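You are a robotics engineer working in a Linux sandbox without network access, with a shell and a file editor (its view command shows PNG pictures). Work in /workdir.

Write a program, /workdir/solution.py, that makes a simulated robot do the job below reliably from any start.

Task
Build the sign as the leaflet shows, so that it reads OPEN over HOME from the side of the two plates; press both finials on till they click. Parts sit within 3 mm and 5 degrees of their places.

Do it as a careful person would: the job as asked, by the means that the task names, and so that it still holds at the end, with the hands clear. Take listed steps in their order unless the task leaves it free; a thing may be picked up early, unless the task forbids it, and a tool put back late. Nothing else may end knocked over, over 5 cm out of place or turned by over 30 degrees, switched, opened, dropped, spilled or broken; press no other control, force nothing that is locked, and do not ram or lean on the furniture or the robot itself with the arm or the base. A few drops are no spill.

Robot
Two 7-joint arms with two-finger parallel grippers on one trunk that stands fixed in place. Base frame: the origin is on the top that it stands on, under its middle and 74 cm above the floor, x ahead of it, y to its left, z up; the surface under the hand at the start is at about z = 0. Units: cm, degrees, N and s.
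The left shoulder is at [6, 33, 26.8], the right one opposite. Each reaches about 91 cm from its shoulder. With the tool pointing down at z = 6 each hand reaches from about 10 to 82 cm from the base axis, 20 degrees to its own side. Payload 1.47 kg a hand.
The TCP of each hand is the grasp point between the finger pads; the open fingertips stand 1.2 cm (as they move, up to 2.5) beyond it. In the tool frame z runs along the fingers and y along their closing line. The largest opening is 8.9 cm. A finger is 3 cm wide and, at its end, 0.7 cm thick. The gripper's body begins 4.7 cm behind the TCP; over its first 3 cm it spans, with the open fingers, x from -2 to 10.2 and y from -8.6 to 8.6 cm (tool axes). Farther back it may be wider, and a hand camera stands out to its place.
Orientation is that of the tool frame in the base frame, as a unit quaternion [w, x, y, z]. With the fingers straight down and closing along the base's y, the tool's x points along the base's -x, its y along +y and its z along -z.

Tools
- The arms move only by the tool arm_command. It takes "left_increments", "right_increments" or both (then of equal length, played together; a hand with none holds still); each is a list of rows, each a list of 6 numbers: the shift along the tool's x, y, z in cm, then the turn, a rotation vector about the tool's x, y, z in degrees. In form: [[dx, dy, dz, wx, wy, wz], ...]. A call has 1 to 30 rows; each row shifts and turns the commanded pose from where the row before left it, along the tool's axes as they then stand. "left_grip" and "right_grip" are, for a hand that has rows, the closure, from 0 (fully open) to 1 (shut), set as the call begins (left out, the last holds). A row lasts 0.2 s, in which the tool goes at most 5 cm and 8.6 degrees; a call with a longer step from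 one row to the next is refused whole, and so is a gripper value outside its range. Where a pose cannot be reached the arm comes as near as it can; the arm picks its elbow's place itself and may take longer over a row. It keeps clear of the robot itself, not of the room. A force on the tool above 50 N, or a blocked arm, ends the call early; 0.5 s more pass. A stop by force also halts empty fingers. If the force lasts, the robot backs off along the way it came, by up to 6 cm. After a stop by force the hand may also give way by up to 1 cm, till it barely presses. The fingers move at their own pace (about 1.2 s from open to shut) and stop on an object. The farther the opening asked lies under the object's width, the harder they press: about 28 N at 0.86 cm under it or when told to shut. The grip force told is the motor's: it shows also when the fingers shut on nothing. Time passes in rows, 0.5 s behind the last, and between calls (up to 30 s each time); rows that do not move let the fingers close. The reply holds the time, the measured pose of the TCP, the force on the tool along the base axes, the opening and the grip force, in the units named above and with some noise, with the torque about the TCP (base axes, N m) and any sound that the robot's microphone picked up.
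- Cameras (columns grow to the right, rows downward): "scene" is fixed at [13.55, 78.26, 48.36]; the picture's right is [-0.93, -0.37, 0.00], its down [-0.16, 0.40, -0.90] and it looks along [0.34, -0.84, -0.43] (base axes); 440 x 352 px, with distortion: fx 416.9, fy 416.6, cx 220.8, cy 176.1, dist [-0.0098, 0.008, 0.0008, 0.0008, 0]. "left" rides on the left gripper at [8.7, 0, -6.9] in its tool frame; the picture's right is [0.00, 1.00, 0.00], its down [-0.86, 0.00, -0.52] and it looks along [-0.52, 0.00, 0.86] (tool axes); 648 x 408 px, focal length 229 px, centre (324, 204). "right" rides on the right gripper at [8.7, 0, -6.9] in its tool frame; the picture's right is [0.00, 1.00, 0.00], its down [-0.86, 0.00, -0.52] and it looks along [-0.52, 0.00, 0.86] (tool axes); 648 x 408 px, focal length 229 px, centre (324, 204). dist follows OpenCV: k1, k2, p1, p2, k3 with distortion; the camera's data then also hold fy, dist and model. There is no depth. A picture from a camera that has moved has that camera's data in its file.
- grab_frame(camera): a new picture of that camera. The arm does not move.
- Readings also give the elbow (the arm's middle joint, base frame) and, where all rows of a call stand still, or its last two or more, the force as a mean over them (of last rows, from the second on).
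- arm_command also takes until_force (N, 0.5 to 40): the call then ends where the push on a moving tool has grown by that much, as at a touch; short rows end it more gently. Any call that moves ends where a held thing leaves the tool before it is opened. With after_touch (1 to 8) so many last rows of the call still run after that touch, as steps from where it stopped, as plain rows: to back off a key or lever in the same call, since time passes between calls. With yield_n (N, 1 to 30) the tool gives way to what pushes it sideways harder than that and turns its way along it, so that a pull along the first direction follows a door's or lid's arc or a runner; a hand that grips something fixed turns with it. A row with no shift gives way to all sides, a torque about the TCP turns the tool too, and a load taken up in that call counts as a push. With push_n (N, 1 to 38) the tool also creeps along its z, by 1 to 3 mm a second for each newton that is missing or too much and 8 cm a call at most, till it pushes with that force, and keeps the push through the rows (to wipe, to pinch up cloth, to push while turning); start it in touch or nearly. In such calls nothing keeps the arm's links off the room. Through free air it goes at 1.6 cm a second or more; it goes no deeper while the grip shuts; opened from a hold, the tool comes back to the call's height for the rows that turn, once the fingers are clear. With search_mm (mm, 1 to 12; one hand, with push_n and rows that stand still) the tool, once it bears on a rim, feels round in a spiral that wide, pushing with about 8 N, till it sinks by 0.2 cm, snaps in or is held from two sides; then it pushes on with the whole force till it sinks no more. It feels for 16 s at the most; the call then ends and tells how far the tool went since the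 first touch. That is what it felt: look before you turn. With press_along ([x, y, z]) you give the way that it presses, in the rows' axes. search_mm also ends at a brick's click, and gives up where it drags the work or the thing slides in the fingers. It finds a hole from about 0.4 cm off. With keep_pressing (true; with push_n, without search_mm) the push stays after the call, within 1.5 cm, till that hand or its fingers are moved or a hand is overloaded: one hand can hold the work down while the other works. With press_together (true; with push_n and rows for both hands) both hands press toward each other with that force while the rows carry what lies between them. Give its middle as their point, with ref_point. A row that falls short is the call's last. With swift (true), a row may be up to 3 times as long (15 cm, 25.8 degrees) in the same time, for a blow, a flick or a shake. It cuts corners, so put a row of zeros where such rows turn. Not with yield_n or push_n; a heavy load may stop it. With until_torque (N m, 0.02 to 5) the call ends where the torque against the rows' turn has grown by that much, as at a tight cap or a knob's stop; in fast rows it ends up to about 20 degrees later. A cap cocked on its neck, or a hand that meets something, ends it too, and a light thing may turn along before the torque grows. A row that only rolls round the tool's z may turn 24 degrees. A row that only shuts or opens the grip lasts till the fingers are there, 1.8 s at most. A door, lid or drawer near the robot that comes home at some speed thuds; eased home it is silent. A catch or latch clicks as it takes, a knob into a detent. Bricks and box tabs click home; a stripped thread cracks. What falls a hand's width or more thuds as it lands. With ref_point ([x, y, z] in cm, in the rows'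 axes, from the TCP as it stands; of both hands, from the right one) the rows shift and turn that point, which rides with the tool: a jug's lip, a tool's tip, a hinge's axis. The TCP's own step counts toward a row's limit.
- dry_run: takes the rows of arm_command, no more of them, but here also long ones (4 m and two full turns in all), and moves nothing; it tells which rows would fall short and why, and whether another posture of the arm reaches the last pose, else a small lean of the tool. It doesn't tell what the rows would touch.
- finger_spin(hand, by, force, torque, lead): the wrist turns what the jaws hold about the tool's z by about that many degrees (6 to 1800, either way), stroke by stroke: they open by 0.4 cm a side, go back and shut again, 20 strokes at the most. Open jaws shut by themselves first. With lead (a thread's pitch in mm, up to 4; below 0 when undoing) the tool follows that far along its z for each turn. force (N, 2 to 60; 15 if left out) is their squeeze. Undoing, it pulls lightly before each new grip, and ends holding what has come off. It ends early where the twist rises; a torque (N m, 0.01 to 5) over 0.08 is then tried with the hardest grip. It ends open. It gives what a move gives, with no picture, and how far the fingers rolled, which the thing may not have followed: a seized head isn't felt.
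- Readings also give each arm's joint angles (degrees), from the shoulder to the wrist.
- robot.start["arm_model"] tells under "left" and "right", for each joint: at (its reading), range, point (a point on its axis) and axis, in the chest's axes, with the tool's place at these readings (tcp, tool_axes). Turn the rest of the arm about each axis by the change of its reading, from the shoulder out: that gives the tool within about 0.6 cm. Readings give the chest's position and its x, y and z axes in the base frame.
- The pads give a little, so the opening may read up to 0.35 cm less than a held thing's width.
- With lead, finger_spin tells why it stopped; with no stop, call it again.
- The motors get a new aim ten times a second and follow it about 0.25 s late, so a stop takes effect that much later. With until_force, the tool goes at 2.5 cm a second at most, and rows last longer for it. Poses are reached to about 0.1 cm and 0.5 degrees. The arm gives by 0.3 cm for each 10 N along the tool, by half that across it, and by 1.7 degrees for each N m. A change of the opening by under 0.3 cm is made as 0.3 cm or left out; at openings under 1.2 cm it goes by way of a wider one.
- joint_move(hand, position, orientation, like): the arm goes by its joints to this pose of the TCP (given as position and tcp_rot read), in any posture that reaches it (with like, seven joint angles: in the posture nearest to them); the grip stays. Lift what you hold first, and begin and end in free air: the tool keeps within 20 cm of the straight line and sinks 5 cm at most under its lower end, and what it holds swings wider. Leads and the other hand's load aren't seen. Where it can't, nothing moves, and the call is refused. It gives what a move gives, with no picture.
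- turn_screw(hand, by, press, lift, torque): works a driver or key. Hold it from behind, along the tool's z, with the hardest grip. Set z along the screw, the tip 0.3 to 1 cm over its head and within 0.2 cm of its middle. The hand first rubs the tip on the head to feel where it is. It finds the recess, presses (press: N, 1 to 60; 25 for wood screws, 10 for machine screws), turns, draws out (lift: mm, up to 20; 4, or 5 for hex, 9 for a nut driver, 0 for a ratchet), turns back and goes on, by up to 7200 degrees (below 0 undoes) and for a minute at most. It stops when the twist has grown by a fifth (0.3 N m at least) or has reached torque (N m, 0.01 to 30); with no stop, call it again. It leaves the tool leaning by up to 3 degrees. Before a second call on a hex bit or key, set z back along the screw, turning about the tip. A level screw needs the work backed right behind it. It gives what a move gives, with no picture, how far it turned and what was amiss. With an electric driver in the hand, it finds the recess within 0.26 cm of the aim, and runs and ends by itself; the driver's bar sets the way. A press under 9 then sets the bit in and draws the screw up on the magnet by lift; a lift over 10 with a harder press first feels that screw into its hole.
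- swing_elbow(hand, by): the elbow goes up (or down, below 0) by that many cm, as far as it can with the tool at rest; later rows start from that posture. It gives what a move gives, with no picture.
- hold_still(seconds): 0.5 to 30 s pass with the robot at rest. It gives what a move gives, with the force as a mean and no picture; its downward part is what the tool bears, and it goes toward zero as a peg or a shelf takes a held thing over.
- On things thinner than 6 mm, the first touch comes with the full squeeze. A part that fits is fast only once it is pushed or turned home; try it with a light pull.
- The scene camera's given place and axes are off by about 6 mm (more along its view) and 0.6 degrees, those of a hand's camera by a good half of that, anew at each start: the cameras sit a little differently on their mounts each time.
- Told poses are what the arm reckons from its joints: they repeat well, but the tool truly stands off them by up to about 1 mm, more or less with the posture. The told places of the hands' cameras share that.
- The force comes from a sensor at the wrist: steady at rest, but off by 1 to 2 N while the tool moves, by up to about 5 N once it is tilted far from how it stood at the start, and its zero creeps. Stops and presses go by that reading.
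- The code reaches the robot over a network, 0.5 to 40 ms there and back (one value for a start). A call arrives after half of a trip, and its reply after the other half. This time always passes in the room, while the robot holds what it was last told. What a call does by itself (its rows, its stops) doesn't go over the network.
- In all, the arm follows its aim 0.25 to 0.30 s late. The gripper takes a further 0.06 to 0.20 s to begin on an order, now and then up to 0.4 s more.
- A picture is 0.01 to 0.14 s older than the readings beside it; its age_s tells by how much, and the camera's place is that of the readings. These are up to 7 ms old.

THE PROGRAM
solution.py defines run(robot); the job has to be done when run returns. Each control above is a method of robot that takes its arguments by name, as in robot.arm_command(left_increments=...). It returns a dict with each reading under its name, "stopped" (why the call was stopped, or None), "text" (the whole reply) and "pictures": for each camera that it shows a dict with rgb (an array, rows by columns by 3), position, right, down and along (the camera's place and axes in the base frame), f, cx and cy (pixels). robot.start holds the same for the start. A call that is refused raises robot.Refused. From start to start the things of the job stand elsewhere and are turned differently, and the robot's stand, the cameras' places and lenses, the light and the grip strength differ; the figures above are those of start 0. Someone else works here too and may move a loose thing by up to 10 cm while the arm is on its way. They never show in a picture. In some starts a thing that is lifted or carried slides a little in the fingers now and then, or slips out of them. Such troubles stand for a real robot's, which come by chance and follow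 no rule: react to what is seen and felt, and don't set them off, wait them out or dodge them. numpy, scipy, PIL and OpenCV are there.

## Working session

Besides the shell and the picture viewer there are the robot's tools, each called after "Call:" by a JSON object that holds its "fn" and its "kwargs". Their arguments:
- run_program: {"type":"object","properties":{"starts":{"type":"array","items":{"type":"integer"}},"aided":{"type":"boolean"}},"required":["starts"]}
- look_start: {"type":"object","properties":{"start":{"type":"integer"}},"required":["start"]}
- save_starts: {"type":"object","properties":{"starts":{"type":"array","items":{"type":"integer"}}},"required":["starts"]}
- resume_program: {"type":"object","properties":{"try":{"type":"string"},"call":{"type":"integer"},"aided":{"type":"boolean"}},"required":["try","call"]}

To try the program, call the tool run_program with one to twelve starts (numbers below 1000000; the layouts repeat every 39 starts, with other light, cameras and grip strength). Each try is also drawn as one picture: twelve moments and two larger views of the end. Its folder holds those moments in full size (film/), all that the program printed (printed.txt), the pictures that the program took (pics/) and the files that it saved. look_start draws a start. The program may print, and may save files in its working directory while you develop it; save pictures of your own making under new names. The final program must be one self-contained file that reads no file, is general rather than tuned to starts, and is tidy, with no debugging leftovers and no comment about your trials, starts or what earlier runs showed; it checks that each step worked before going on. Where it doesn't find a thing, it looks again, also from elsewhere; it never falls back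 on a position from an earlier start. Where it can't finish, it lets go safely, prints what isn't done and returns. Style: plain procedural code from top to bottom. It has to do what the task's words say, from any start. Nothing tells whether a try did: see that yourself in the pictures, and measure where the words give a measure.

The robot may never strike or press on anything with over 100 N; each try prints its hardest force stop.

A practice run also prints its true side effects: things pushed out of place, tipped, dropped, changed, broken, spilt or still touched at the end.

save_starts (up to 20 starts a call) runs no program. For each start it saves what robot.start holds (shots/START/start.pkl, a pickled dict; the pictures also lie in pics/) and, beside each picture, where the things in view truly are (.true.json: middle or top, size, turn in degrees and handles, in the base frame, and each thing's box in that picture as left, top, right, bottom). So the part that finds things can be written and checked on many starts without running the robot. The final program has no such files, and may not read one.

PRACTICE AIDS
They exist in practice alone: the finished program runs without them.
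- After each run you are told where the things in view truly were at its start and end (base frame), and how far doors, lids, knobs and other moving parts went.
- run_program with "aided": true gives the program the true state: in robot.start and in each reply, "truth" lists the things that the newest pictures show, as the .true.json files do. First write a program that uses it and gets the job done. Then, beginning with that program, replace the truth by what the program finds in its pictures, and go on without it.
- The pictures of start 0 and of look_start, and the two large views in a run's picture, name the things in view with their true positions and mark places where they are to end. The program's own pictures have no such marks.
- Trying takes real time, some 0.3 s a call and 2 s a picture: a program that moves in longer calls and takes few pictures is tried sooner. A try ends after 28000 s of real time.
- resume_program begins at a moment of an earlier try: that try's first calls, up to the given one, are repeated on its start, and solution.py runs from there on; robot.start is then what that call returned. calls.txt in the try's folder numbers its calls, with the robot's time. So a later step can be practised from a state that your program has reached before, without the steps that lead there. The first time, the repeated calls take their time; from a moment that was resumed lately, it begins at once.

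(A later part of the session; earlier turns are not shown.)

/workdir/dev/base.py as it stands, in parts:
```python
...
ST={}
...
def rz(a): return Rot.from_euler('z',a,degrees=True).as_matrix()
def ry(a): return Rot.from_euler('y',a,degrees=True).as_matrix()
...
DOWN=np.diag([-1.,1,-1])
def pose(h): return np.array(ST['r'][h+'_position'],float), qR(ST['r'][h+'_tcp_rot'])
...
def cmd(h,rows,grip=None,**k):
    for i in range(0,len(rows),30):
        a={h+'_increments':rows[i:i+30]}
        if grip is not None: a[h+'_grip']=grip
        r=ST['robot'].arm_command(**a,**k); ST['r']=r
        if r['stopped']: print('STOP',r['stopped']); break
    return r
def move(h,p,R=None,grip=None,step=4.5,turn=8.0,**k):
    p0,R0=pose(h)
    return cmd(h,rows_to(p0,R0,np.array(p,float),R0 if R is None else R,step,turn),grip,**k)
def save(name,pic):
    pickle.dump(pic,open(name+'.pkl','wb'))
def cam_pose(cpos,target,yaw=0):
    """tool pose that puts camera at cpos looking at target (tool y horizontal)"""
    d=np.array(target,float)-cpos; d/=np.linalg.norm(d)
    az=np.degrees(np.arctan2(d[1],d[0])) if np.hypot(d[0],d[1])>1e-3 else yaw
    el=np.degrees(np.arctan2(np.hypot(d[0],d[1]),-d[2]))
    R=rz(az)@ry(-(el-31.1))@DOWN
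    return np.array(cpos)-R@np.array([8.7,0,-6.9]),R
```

Call:
{"fn": "run_program", "kwargs": {"starts": [0]}}

```text
start 0: the program ran to its end; ended at 11 s after 9 calls; force stops 0; side effects: none; picture: runs/004_start0/film.png
truly, at the start (base frame, cm): sign plinth middle [38.2, -3.4, 1.5], turned -90.0 degrees; letter rail middle [16.0, -2.5, 1.1], turned 70.0 degrees; block letter middle [64.5, 31.0, 3.4], turned -32.0 degrees; block letter middle [49.1, 15.0, 3.4], turned 109.0 degrees; block letter middle [43.0, 31.4, 3.4], turned 48.0 degrees; block letter middle [40.7, 22.1, 3.4], turned 58.0 degrees; block letter middle [12.1, 19.1, 3.4], turned 26.0 degrees; block letter middle [54.2, 34.1, 3.4], turned 34.0 degrees; block letter middle [19.9, 25.8, 3.4], turned -89.0 degrees; block letter middle [48.8, 4.6, 3.4], turned -7.0 degrees; sign post middle [39.2, -30.0, 0.9], turned 108.0 degrees; sign post middle [46.0, -31.6, 0.9], turned 101.0 degrees; day plate middle [33.5, -33.0, 1.8], turned -90.0 degrees; time plate middle [27.5, -38.6, 1.8], turned -177.0 degrees; ball finial middle [58.6, -30.6, 1.3], turned 13.0 degrees; ball finial middle [21.4, -28.3, 1.3], turned 132.0 degrees
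truly, at the end (base frame, cm): sign plinth middle [38.2, -3.4, 1.5], turned -90.0 degrees; letter rail middle [16.0, -2.5, 1.1], turned 70.0 degrees; block letter middle [64.5, 31.0, 3.4], turned -32.0 degrees; block letter middle [49.1, 15.0, 3.4], turned 109.0 degrees; block letter middle [43.0, 31.4, 3.4], turned 48.0 degrees; block letter middle [40.7, 22.1, 3.4], turned 58.0 degrees; block letter middle [12.1, 19.1, 3.4], turned 26.0 degrees; block letter middle [54.2, 34.1, 3.4], turned 34.0 degrees; block letter middle [19.9, 25.8, 3.4], turned -89.0 degrees; block letter middle [48.8, 4.6, 3.4], turned -7.0 degrees; sign post middle [39.2, -30.0, 0.9], turned 108.0 degrees; sign post middle [46.0, -31.6, 0.9], turned 101.0 degrees; day plate middle [33.5, -33.0, 1.8], turned -90.0 degrees; time plate middle [27.5, -38.6, 1.8], turned -177.0 degrees; ball finial middle [58.6, -30.6, 1.3], turned 13.0 degrees; ball finial middle [21.4, -28.3, 1.3], turned 132.0 degrees
ht_tcp_rot: [0.208, 0.0, 0.978, -0.002]
right_contact_force: [1.7, 1.1, 0.0]
right_moment: [-0.15, 0.2, -0.07]
right_finger_gap: 8.88
right_grasp_force: 0.0
right_joint angles: [50.6, 9.8, -26.7, 108.9, -8.8, 40.9, -149.4]
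right_elbow: [13.9, -27.09, 54.91]
right joints allow a turn about the tool's z of: [360.0, -20.0]
chest position: [0.04, 0.01, 26.79]
chest axes: [[1.0, 0.0, 0.0], [0.0, 1.0, 0.0], [0.0, 0.0, 1.0]] 2.601783275604248
[ 55.17894522 -22.          16.08316585] clock: 9.5
left_position: [35.05, 29.95, 33.03]
left_tcp_rot: [0.0, 0.0, 1.0, 0.0]
left_contact_force: [0.3, -0.2, -0.4]
left_moment: [0.02, 0.05, 0.0]
left_finger_gap: 8.88
left_grasp_force: 0.0
left_joint angles: [39.2, -40.7, -22.6, 131.9, -14.6, 86.8, -157.4]
left_elbow: [-4.72, 44.31, 52.18]
right_position: [55.15, -21.92, 16.08]
right_tcp_rot: [0.212, 0.001, 0.977, 0.003]
right_contact_force: [1.0, 0.8, 0.2]
right_moment: [-0.12, 0.16, -0.06]
right_finger_gap: 8.88
right_grasp_force: 0.1
right_joint angles: [44.0, -0.5, -31.2, 138.7, -16.6, 18.4, -152.4]
right_elbow: [10.89, -32.0, 56.1]
right joints allow a turn about the tool's z of: [320.0, -20.0]
chest position: [0.04, 0.01, 26.79]
chest axes: [[1.0, 0.0, 0.0], [0.0, 1.0, 0.0], [0.0, 0.0, 1.0]] 2.956333637237549
[ 61.17894522 -22.          26.08316585] clock: 10.7
left_position: [35.06, 29.95, 33.03]
left_tcp_rot: [0.0, 0.0, 1.0, 0.001]
left_contact_force: [0.1, 0.0, -0.1]
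left_moment: [0.0, 0.02, 0.0]
left_finger_gap: 8.88
left_grasp_force: 0.0
left_joint angles: [39.2, -40.7, -22.6, 131.9, -14.6, 86.8, -157.4]
left_elbow: [-4.72, 44.31, 52.18]
right_position: [61.22, -22.06, 26.04]
right_tcp_rot: [0.206, 0.001, 0.979, 0.001]
right_contact_force: [1.3, 1.0, 0.5]
right_moment: [-0.12, 0.17, -0.06]
right_finger_gap: 8.88
right_grasp_force: 0.1
right_joint angles: [42.7, 1.7, -30.4, 118.3, -6.8, 37.2, -162.9]
right_elbow: [11.79, -31.3, 56.0]
right joints allow a turn about the tool's z of: [340.0, -10.0]
chest position: [0.04, 0.01, 26.79]
chest axes: [[1.0, 0.0, 0.0], [0.0, 1.0, 0.0], [0.0, 0.0, 1.0]] 2.4419145584106445
taken ['stopped', 'text', 'taken', 'pictures'] 0.8438625335693359
{'stopped': None, 'text': 'right hand would fall short: row 1 (row 1: the arm is stretched; short by 3.8 cm and 0.0 degrees; another posture of the arm reaches the last pose)', 'right hand would fall short': 'row 1 (row 1: the arm is stretched; short by 3.8 cm and 0.0 degrees; another posture of the arm reaches the last pose)', 'pictures': {}}
```

```bash
cd /workdir; ls runs/004_start0 runs/004_start0/*; cat runs/004_start0/calls.txt; head -30 runs/004_start0/printed.txt
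```

```text
runs/004_start0/calls.txt
runs/004_start0/film.png
runs/004_start0/printed.txt
runs/004_start0/solution.py

runs/004_start0:
calls.txt
film
film.png
pics
printed.txt
solution.py

runs/004_start0/film:
00_0s.png
01_0s.png
02_0s.png
03_6s.png
04_6s.png
05_6s.png
06_6s.png
07_6s.png
08_6s.png
09_11s.png
10_11s.png
11_11s.png

runs/004_start0/pics:
000_left.json
000_left.png
000_right.json
000_right.png
000_scene.json
000_scene.png
009_right.json
009_right.png
1 2.4 s arm_command
2 4.6 s arm_command
3 5.7 s arm_command
4 7.0 s arm_command
5 8.2 s arm_command
6 9.5 s arm_command
7 10.7 s arm_command
8 10.7 s grab_frame
9 10.7 s dry_run
clock: 2.4
left_position: [35.05, 29.96, 33.04]
left_tcp_rot: [0.0, 0.0, 1.0, 0.001]
left_contact_force: [0.1, -0.3, -0.4]
left_moment: [0.04, 0.02, 0.01]
left_finger_gap: 8.88
left_grasp_force: 0.0
left_joint angles: [39.2, -40.7, -22.6, 131.9, -14.6, 86.8, -157.4]
left_elbow: [-4.72, 44.31, 52.18]
right_position: [35.03, -17.59, 34.79]
right_tcp_rot: [0.0, 0.001, 1.0, 0.0]
right_contact_force: [0.0, -0.1, 0.0]
right_moment: [0.02, -0.01, 0.0]
right_finger_gap: 8.88
right_grasp_force: 0.0
right_joint angles: [62.1, -32.7, -24.6, 123.9, -13.0, 86.6, -138.1]
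right_elbow: [2.4, -44.5, 54.0]
left joints allow a turn about the tool's z of: [90.0, -360.0]
chest position: [0.04, 0.01, 26.79]
chest axes: [[1.0, 0.0, 0.0], [0.0, 1.0, 0.0], [0.0, 0.0, 1.0]] ['stopped', 'text', 'clock', 'left_position', 'left_tcp_rot', 'left_contact_force', 'left_moment', 'left_finger_gap', 'left_grasp_force', 'left_joint angles', 'left_elbow', 'right_position', 'right_tcp_rot', 'right_contact_force', 'right_moment', 'right_finger_gap', 'right_grasp_force', 'right_joint angles', 'right_elbow', "left joints allow a turn about the tool's z of", 'chest position', 'chest axes', 'pictures'] dict_keys([]) 4.877895832061768
[55.17894522  2.         16.08316585] clock: 4.6
left_position: [35.05, 29.95, 33.04]
left_tcp_rot: [0.0, 0.0, 1.0, 0.001]
left_contact_force: [0.1, 0.0, -0.4]
left_moment: [0.0, 0.02, 0.01]
left_finger_gap: 8.88
left_grasp_force: 0.1
left_joint angles: [39.2, -40.8, -22.6, 131.9, -14.6, 86.8, -157.4]
left_elbow: [-4.72, 44.31, 52.18]
right_position: [55.12, 2.02, 16.13]
```

```bash
cd /workdir; cat dev/base.py > solution.py; cat >> solution.py <<'E'
def run(robot):
    ST['robot']=robot; ST['r']=robot.start
    r=move('left',[35,35,33],DOWN)
    n=np.array([-0.82,0,0.57])
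    for y in (2,-10,-22):
      for c in ([58,y,5],[63,y,13],[67,y,19]):
        c=np.array(c,float)
        p,R=cam_pose(c+n*16,c)
        r=move('right',p,R,grip=0)
        r=robot.grab_frame(camera='right')
E
```

```text
(no output)
```

Call:
{"fn": "run_program", "kwargs": {"starts": [7]}}

```text
start 7: the program ran to its end; ended at 14 s after 19 calls; force stops 0; side effects: none; picture: runs/005_start7/film.png
truly, at the start (base frame, cm): sign plinth middle [39.9, -11.1, 1.5], turned -92.0 degrees; letter rail middle [21.3, -9.1, 1.1], turned -90.0 degrees; block letter middle [29.9, 17.2, 3.4], turned 0.0 degrees; block letter middle [38.5, 19.1, 3.4], turned -32.0 degrees; block letter middle [27.1, 11.0, 3.4], turned 139.0 degrees; block letter middle [51.3, 11.3, 3.4], turned -92.0 degrees; block letter middle [26.6, 26.5, 3.4], turned 75.0 degrees; block letter middle [46.7, 21.7, 3.4], turned -71.0 degrees; block letter middle [67.3, 15.2, 3.4], turned -160.0 degrees; sign post middle [40.0, -38.5, 0.9], turned 90.0 degrees; sign post middle [47.3, -38.3, 0.9], turned 79.0 degrees; day plate middle [34.4, -37.0, 1.8], turned 96.0 degrees; time plate middle [19.1, -40.3, 1.8], turned -169.0 degrees; ball finial middle [57.1, -37.4, 1.3], turned -112.0 degrees; ball finial middle [50.6, -21.6, 1.3], turned 106.0 degrees; sign leaflet middle [64.4, -10.9, 13.3], turned -88.0 degrees
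truly, at the end (base frame, cm): sign plinth middle [39.9, -11.1, 1.5], turned -92.0 degrees; letter rail middle [21.3, -9.1, 1.1], turned -90.0 degrees; block letter middle [29.9, 17.2, 3.4], turned 0.0 degrees; block letter middle [38.5, 19.1, 3.4], turned -32.0 degrees; block letter middle [27.1, 11.0, 3.4], turned 139.0 degrees; block letter middle [51.3, 11.3, 3.4], turned -92.0 degrees; block letter middle [26.6, 26.5, 3.4], turned 75.0 degrees; block letter middle [46.7, 21.7, 3.4], turned -71.0 degrees; block letter middle [67.3, 15.2, 3.4], turned -160.0 degrees; sign post middle [40.0, -38.5, 0.9], turned 90.0 degrees; sign post middle [47.3, -38.3, 0.9], turned 79.0 degrees; day plate middle [34.4, -37.0, 1.8], turned 96.0 degrees; time plate middle [19.1, -40.3, 1.8], turned -169.0 degrees; ball finial middle [57.1, -37.4, 1.3], turned -112.0 degrees; ball finial middle [50.6, -21.6, 1.3], turned 106.0 degrees; sign leaflet middle [64.4, -10.9, 13.3], turned -88.0 degrees
```

```bash
cd /workdir; ls runs/005_start7/pics; cat > dev/tile.py <<'E'
import cv2,sys,numpy as np
def tile(files,cols,out,scale=1,rot=False,crop=None,label=True):
    ims=[]
    for f in files:
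        im=cv2.imread(f) if isinstance(f,str) else f
        if crop: im=im[crop[1]:crop[3],crop[0]:crop[2]]
        if rot: im=im[::-1,::-1]
        im=cv2.resize(im,None,fx=scale,fy=scale,interpolation=cv2.INTER_CUBIC if scale>1 else cv2.INTER_AREA)
        if label and isinstance(f,str): cv2.putText(im,f.split('/')[-1][:-4],(3,14),0,0.5,(0,0,255),1)
        ims.append(im)
    H=max(i.shape[0] for i in ims);W=max(i.shape[1] for i in ims)
    ims=[np.pad(i,((0,H-i.shape[0]),(0,W-i.shape[1]),(0,0))) for i in ims]
    while len(ims)%cols: ims.append(np.zeros_like(ims[0]))
    cv2.imwrite(out,np.vstack([np.hstack(ims[i:i+cols]) for i in range(0,len(ims),cols)]))
E
python3 -c "
import sys,glob;sys.path.insert(0,'dev')
from tile import *
tile(sorted(glob.glob('runs/005_start7/pics/*right.png'))[1:],3,'view/m.png',1,True)"
```

```text
000_left.json
000_left.png
000_right.json
000_right.png
000_scene.json
000_scene.png
003_right.json
003_right.png
006_right.json
006_right.png
008_right.json
008_right.png
010_right.json
010_right.png
012_right.json
012_right.png
014_right.json
014_right.png
017_right.json
017_right.png
019_right.json
019_right.png
021_right.json
021_right.png
```

View /workdir/view/m.png

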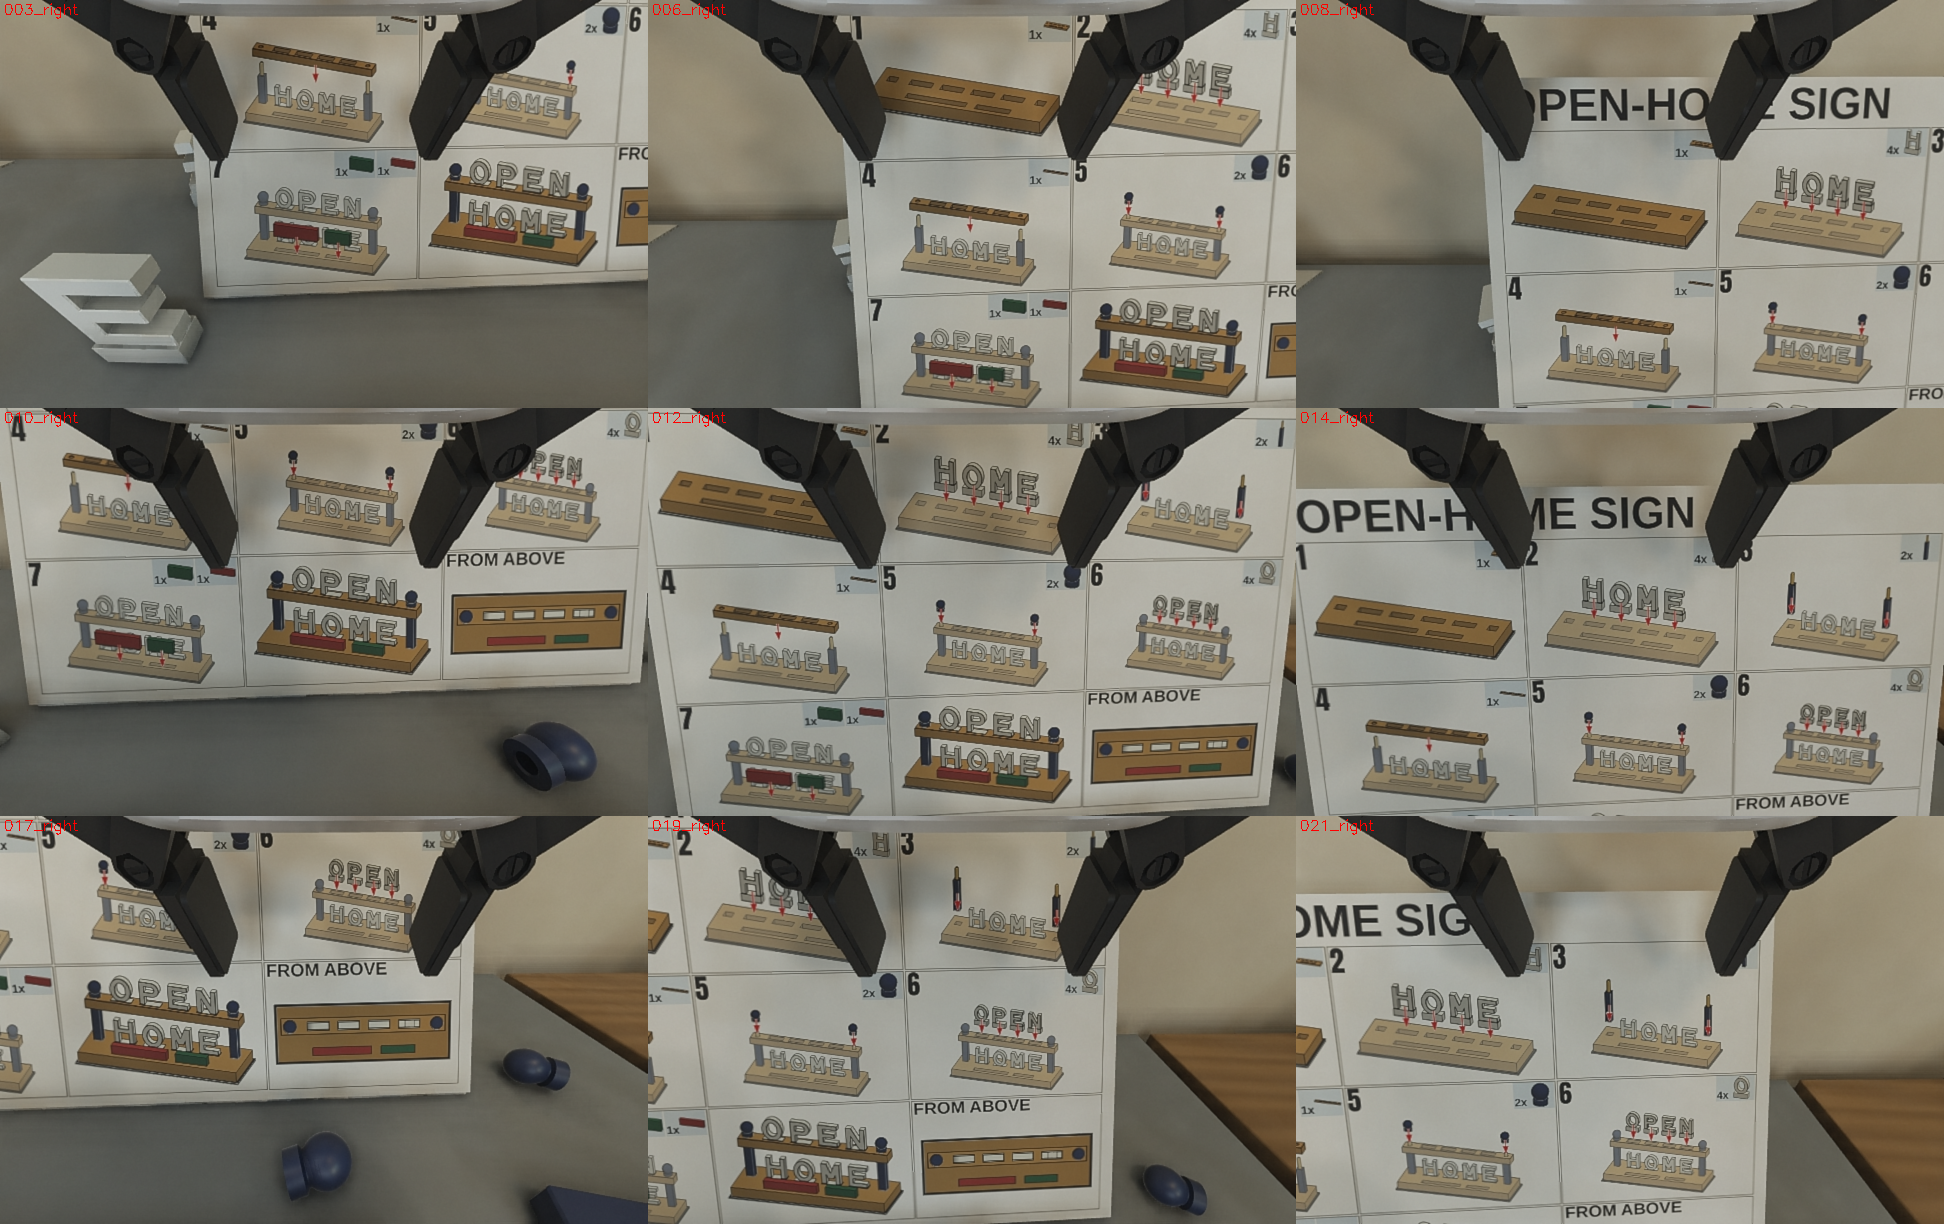

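```bash
cd /workdir; cat dev/base.py > solution.py; cat >> solution.py <<'E'
def shot(h,name):
    r=ST['robot'].grab_frame(camera=h); p=r['pictures'][h]; p['tool']=pose(h); save(name,p); return r
def look(h,name,target,az,el,dist,yaw=None):
    d=rz(az)@np.array([np.sin(np.radians(el)),0,-np.cos(np.radians(el))])
    R=rz(az)@ry(-(el-31.1))@DOWN
    p=np.array(target)-d*dist-R@np.array([8.7,0,-6.9])
    move(h,p,R); return shot(h,name)
def run(robot):
    ST['robot']=robot; ST['r']=robot.start
    print(robot.start['truth'])
    move('left',[30,38,33],DOWN)
    for i,y in enumerate((-16,-8,0,9)):
        look('right',f'pl{i}',[38.2,y,3],0,5,17)
    for i,y in enumerate((-16,0)):
        look('right',f'pls{i}',[38.2,y,3],0,40,17)
    look('right','pls2',[38.2,-16,3],70,40,17)
    look('right','post0',[42,-31,1],0,10,17)
    look('right','post1',[42,-31,1],0,45,17)
    look('right','post2',[42,-35,1],70,45,17)
    look('right','day0',[33.5,-33,2],0,45,17)
    look('right','day1',[33.5,-33,2],0,10,17)
    look('right','time0',[27.5,-38.6,2],80,45,17)
    look('right','fin0',[58.6,-30.6,1.3],0,10,15)
    look('right','fin1',[58.6,-30.6,1.3],0,45,15)
    move('right',[30,-20,25],DOWN)
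    look('right','rail0',[13,-11,2.2],0,5,17)
    look('right','rail1',[16,-2.5,2.2],0,5,17)
    look('right','time1',[27.5,-38.6,2],-80,45,17)
    move('right',[30,-30,30],DOWN)
    for i,(x,y,a) in enumerate([(49.1,15,19),(43,31.4,-42),(40.7,22.1,-32),(54.2,34.1,-56),(48.8,4.6,-97),(19.9,25.8,1),(12.1,19.1,-64),(64.5,31,-122)]):
        if a<-100: a+=180
        move('left',[x,y,24],rz(a)@DOWN)
        look('left',f'let{i}a',[x,y,4.5],a,55,16)
        look('left',f'let{i}b',[x,y,4.5],a+25,35,18)
E
```

```text
(no output)
```

Call:
{"fn": "run_program", "kwargs": {"starts": [0], "aided": true}}

```text
start 0: the program ran to its end; ended at 83 s after 79 calls; force stops 0; side effects: none; picture: runs/006_start0/film.png
truly, at the start (base frame, cm): sign plinth middle [38.2, -3.4, 1.5], turned -90.0 degrees; letter rail middle [16.0, -2.5, 1.1], turned 70.0 degrees; block letter middle [64.5, 31.0, 3.4], turned -32.0 degrees; block letter middle [49.1, 15.0, 3.4], turned 109.0 degrees; block letter middle [43.0, 31.4, 3.4], turned 48.0 degrees; block letter middle [40.7, 22.1, 3.4], turned 58.0 degrees; block letter middle [12.1, 19.1, 3.4], turned 26.0 degrees; block letter middle [54.2, 34.1, 3.4], turned 34.0 degrees; block letter middle [19.9, 25.8, 3.4], turned -89.0 degrees; block letter middle [48.8, 4.6, 3.4], turned -7.0 degrees; sign post middle [39.2, -30.0, 0.9], turned 108.0 degrees; sign post middle [46.0, -31.6, 0.9], turned 101.0 degrees; day plate middle [33.5, -33.0, 1.8], turned -90.0 degrees; time plate middle [27.5, -38.6, 1.8], turned -177.0 degrees; ball finial middle [58.6, -30.6, 1.3], turned 13.0 degrees; ball finial middle [21.4, -28.3, 1.3], turned 132.0 degrees
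truly, at the end (base frame, cm): sign plinth middle [38.2, -3.4, 1.5], turned -90.0 degrees; letter rail middle [16.0, -2.5, 1.1], turned 70.0 degrees; block letter middle [64.5, 31.0, 3.4], turned -32.0 degrees; block letter middle [49.1, 15.0, 3.4], turned 109.0 degrees; block letter middle [43.0, 31.4, 3.4], turned 48.0 degrees; block letter middle [40.7, 22.1, 3.4], turned 58.0 degrees; block letter middle [12.1, 19.1, 3.4], turned 26.0 degrees; block letter middle [54.2, 34.1, 3.4], turned 34.0 degrees; block letter middle [19.9, 25.8, 3.4], turned -89.0 degrees; block letter middle [48.8, 4.6, 3.4], turned -7.0 degrees; sign post middle [39.2, -30.0, 0.9], turned 108.0 degrees; sign post middle [46.0, -31.6, 0.9], turned 101.0 degrees; day plate middle [33.5, -33.0, 1.8], turned -90.0 degrees; time plate middle [27.5, -38.6, 1.8], turned -177.0 degrees; ball finial middle [58.6, -30.6, 1.3], turned 13.0 degrees; ball finial middle [21.4, -28.3, 1.3], turned 132.0 degrees
[{'name': 'sign plinth', 'centre': [38.2, -3.4, 1.5], 'size': [36.0, 12.2, 3.0], 'yaw': -90.0, 'tilt': 0, 'foot_top_z': [0.0, 3.0]}, {'name': 'letter rail', 'centre': [16.0, -2.5, 1.1], 'size': [33.6, 3.4, 2.2], 'yaw': 70.0, 'tilt': 0, 'foot_top_z': [0.0, 2.2]}, {'name': 'block letter', 'centre': [64.5, 31.0, 3.4], 'size': [4.4, 1.8, 6.9], 'yaw': -32.0, 'tilt': 0, 'foot_top_z': [0.0, 6.9]}, {'name': 'block letter', 'centre': [49.1, 15.0, 3.4], 'size': [4.4, 1.8, 6.9], 'yaw': 109.0, 'tilt': 0, 'foot_top_z': [0.0, 6.9]}, {'name': 'block letter', 'centre': [43.0, 31.4, 3.4], 'size': [4.4, 1.8, 6.9], 'yaw': 48.0, 'tilt': 0, 'foot_top_z': [0.0, 6.9]}, {'name': 'block letter', 'centre': [40.7, 22.1, 3.4], 'size': [4.4, 1.8, 6.9], 'yaw': 58.0, 'tilt': 0, 'foot_top_z': [0.0, 6.9]}, {'name': 'block letter',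 'centre': [12.1, 19.1, 3.4], 'size': [4.4, 1.8, 6.9], 'yaw': 26.0, 'tilt': 0, 'foot_top_z': [0.0, 6.9]}, {'name': 'block letter', 'centre': [54.2, 34.1, 3.4], 'size': [4.4, 1.8, 6.9], 'yaw': 34.0, 'tilt': 0, 'foot_top_z': [0.0, 6.9]}, {'name': 'block letter', 'centre': [19.9, 25.8, 3.4], 'size': [4.4, 1.8, 6.9], 'yaw': -89.0, 'tilt': 0, 'foot_top_z': [0.0, 6.9]}, {'name': 'block letter', 'centre': [48.8, 4.6, 3.4], 'size': [4.4, 1.8, 6.9], 'yaw': -7.0, 'tilt': 0, 'foot_top_z': [0.0, 6.9]}, {'name': 'sign post', 'centre': [39.2, -30.0, 0.9], 'size': [1.8, 1.8, 13.0], 'yaw': 108.0, 'tilt': 90, 'foot_top_z': [0.0, 1.8]}, {'name': 'sign post', 'centre': [46.0, -31.6, 0.9], 'size': [1.8, 1.8, 13.0], 'yaw': 101.0, 'tilt': 90, 'foot_top_z': [0.0, 1.8]}, {'name': 'day plate', 'centre': [33.5, -33.0, 1.8], 'size': [12.0, 1.6, 3.6], 'yaw': -90.0, 'tilt': 0, 'foot_top_z': [0.0, 3.6]}, {'name': 'time plate', 'centre': [27.5, -38.6, 1.8], 'size': [7.0, 1.6, 3.6], 'yaw': -177.0, 'tilt': 0, 'foot_top_z': [0.0, 3.6]}, {'name': 'ball finial', 'centre': [58.6, -30.6, 1.3], 'size': [2.7, 2.7, 3.4], 'yaw': 13.0, 'tilt': 85, 'foot_top_z': [-0.2, 2.8]}, {'name': 'ball finial', 'centre': [21.4, -28.3, 1.3], 'size': [2.7, 2.7, 3.4], 'yaw': 132.0, 'tilt': 85, 'foot_top_z': [-0.2, 2.8]}]
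```

```bash
cd /workdir; find runs/006_start0 -name '*.pkl' | head -50; find . -maxdepth 1; cat > dev/show.py <<'E'
import sys,pickle,cv2,numpy as np
sys.path.insert(0,'/workdir/dev')
from tile import tile
def load(f): return pickle.load(open(f,'rb'))
def show(files,cols=3,scale=1,crop=None,rot=True,out='/workdir/view/m.png'):
    ims=[]
    for f in files:
        im=np.ascontiguousarray(load(f)['rgb'][:,:,::-1])
        if crop: im=im[crop[1]:crop[3],crop[0]:crop[2]]
        if rot: im=im[::-1,::-1]
        im=cv2.resize(im,None,fx=scale,fy=scale,interpolation=cv2.INTER_CUBIC if scale>1 else cv2.INTER_AREA)
        cv2.putText(im,f.split('/')[-1][:-4],(3,14),0,0.5,(0,0,255),1); ims.append(im)
    tile(ims,cols,out)
E
```

```text
runs/006_start0/let6b.pkl
runs/006_start0/let2b.pkl
runs/006_start0/pl0.pkl
runs/006_start0/fin1.pkl
runs/006_start0/let7a.pkl
runs/006_start0/let4b.pkl
runs/006_start0/day1.pkl
runs/006_start0/pl3.pkl
runs/006_start0/let6a.pkl
runs/006_start0/pl2.pkl
runs/006_start0/let3a.pkl
runs/006_start0/let1b.pkl
runs/006_start0/pls1.pkl
runs/006_start0/post0.pkl
runs/006_start0/day0.pkl
runs/006_start0/fin0.pkl
runs/006_start0/pls2.pkl
runs/006_start0/rail1.pkl
runs/006_start0/let1a.pkl
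runs/006_start0/post2.pkl
runs/006_start0/let4a.pkl
runs/006_start0/let5b.pkl
runs/006_start0/post1.pkl
runs/006_start0/let0b.pkl
runs/006_start0/pls0.pkl
runs/006_start0/time1.pkl
runs/006_start0/let2a.pkl
runs/006_start0/let7b.pkl
runs/006_start0/time0.pkl
runs/006_start0/let5a.pkl
runs/006_start0/let0a.pkl
runs/006_start0/pl1.pkl
runs/006_start0/let3b.pkl
runs/006_start0/rail0.pkl
.
./shots
./solution.py
./dev
./view
./pics
./start0
./runs
```

```bash
cd /workdir; python3 -c "
import sys;sys.path.insert(0,'dev')
from show import *
d='runs/006_start0/'
show([d+n+'.pkl' for n in 'pl0 pl2 pls0 pls2 post0 post1 post2 day0 time0 time1 fin1 rail0'.split()])
show([d+f'let{i}{c}.pkl' for i in range(8) for c in 'ab'],4,2,(214,94,434,294),out='view/n.png')"
```

```text
(no output)
```

View /workdir/view/m.png

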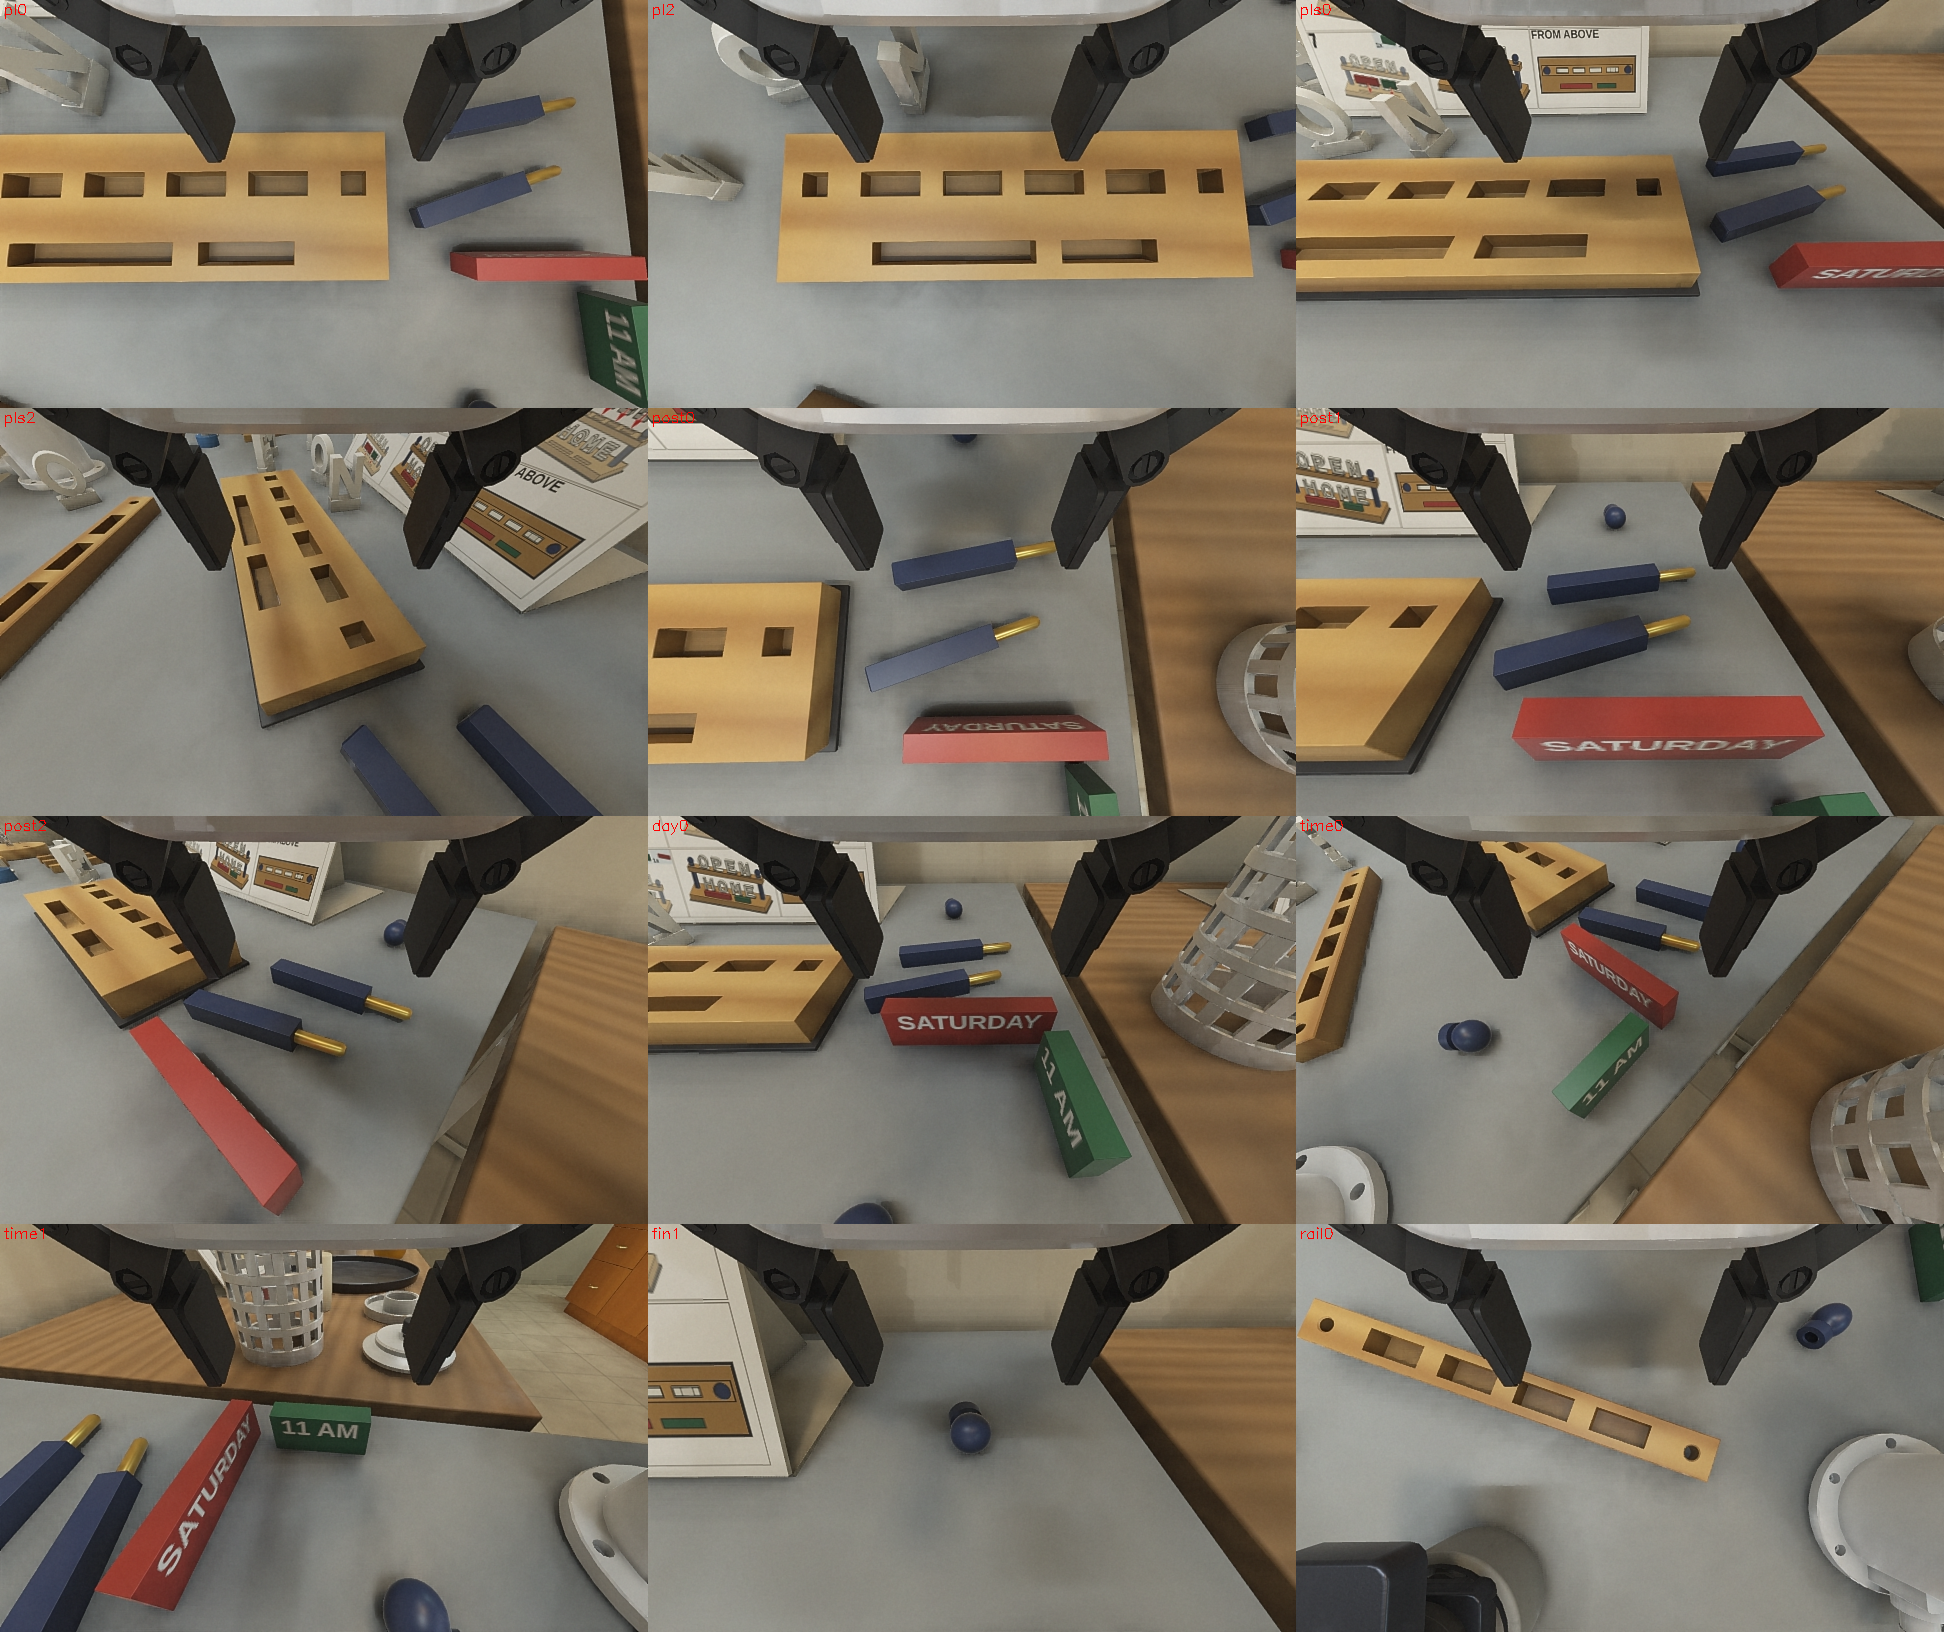

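View /workdir/view/n.png

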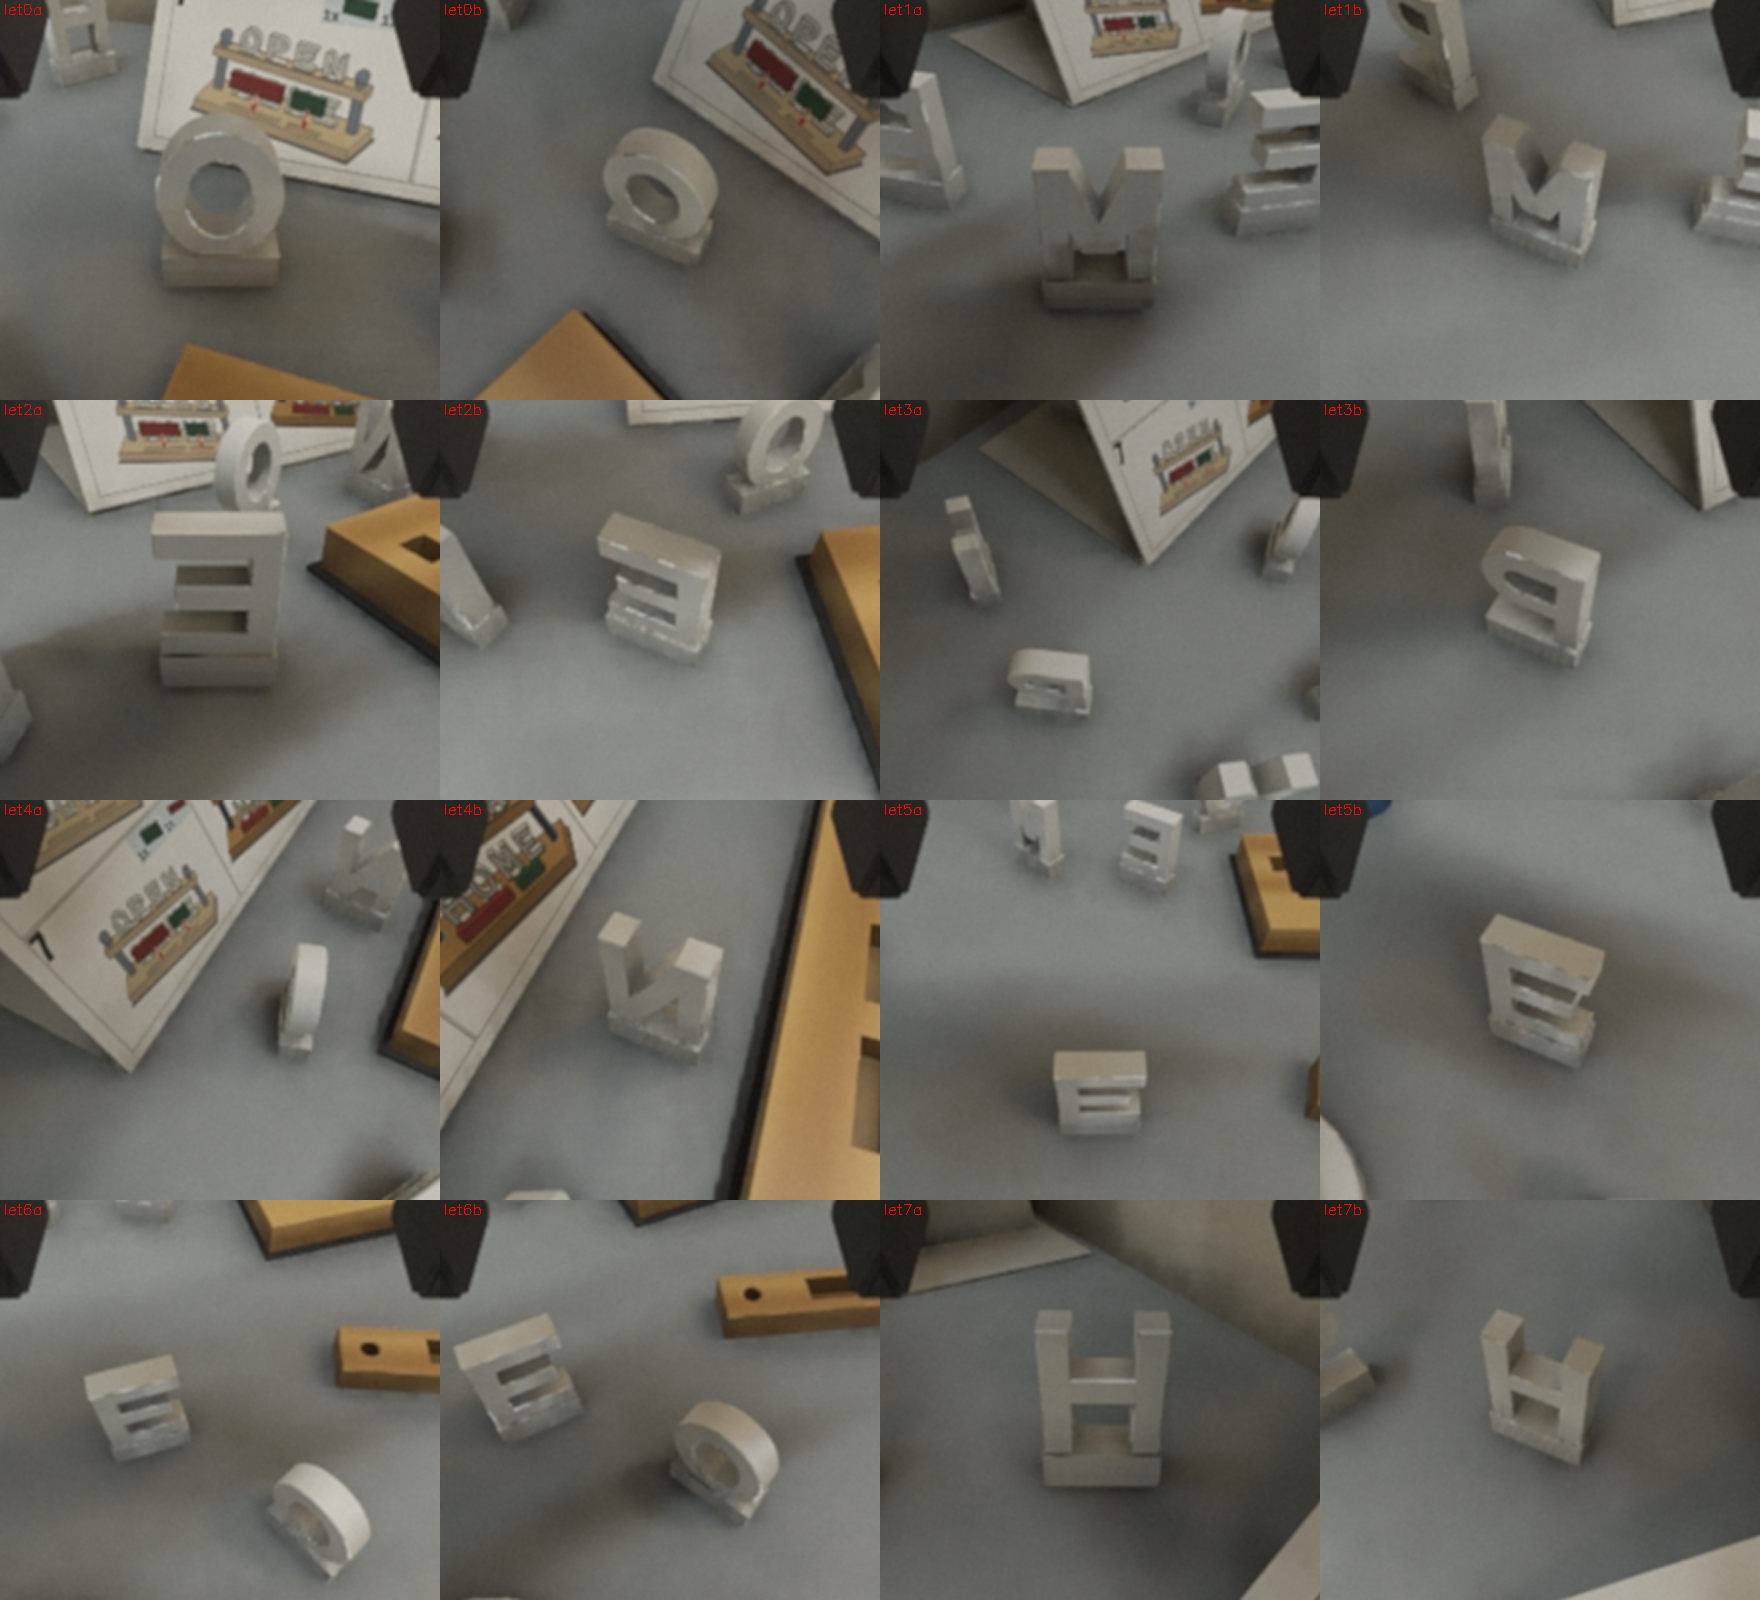

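```bash
cd /workdir; cat >> dev/base.py <<'E'
def shot(h,name):
    r=ST['robot'].grab_frame(camera=h); p=r['pictures'][h]; p['tool']=pose(h); p['read']={k:v for k,v in ST['r'].items() if k not in('pictures','text')}; save(name,p); return r
def look(h,name,target,az,el,dist,yaw=None):
    d=rz(az)@np.array([np.sin(np.radians(el)),0,-np.cos(np.radians(el))])
    R=rz(az)@ry(-(el-31.1))@DOWN
    p=np.array(target)-d*dist-R@np.array([8.7,0,-6.9])
    move(h,p,R); return shot(h,name)
def brief(h,tag=''):
    r=ST['r']; print(tag,r['clock'],r[h+'_position'],r[h+'_tcp_rot'],r[h+'_contact_force'],r[h+'_finger_gap'],r[h+'_grasp_force'],r[h+'_joint angles'],r['stopped'],round(time.time()%10000,1))
E
cat dev/base.py > solution.py; cat >> solution.py <<'E'
def run(robot):
    ST['robot']=robot; ST['r']=robot.start
    brief('left')
    move('left',[30,15,33],DOWN)
    move('right',[36,-24,17],rz(-90)@DOWN); brief('right')
    look('left','x',[36,-24,24],-90,88,30); brief('left')
    for g in (0,.4,.6,.8,1):
        cmd('right',[[0]*6],g); brief('right',g)
        shot('left',f'front{g}'); shot('right',f'own{g}')
    move('right',[36,-24,17],rz(0)@DOWN,grip=.8); shot('left','side'); brief('right')
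    move('right',[36,-24,17],rz(90)@DOWN,grip=.8); shot('left','back'); brief('right')
    move('left',[30,15,33],DOWN)
    move('right',[26,-15,6],DOWN)
    for g in (1,.8,.6,.4,0):
        cmd('right',[[0]*6],g)
        move('right',[26,-15,0],DOWN,until_force=4,step=.3); brief('right',f'touch {g}')
        if g==1: print(ST['r']['text'])
        cmd('right',[[0]*6]*2); brief('right','  still')
        cmd('right',[[0,0,-1,0,0,0]]); brief('right','  up1')
    move('right',[26,-15,20],DOWN)
E
```

```text
(no output)
```

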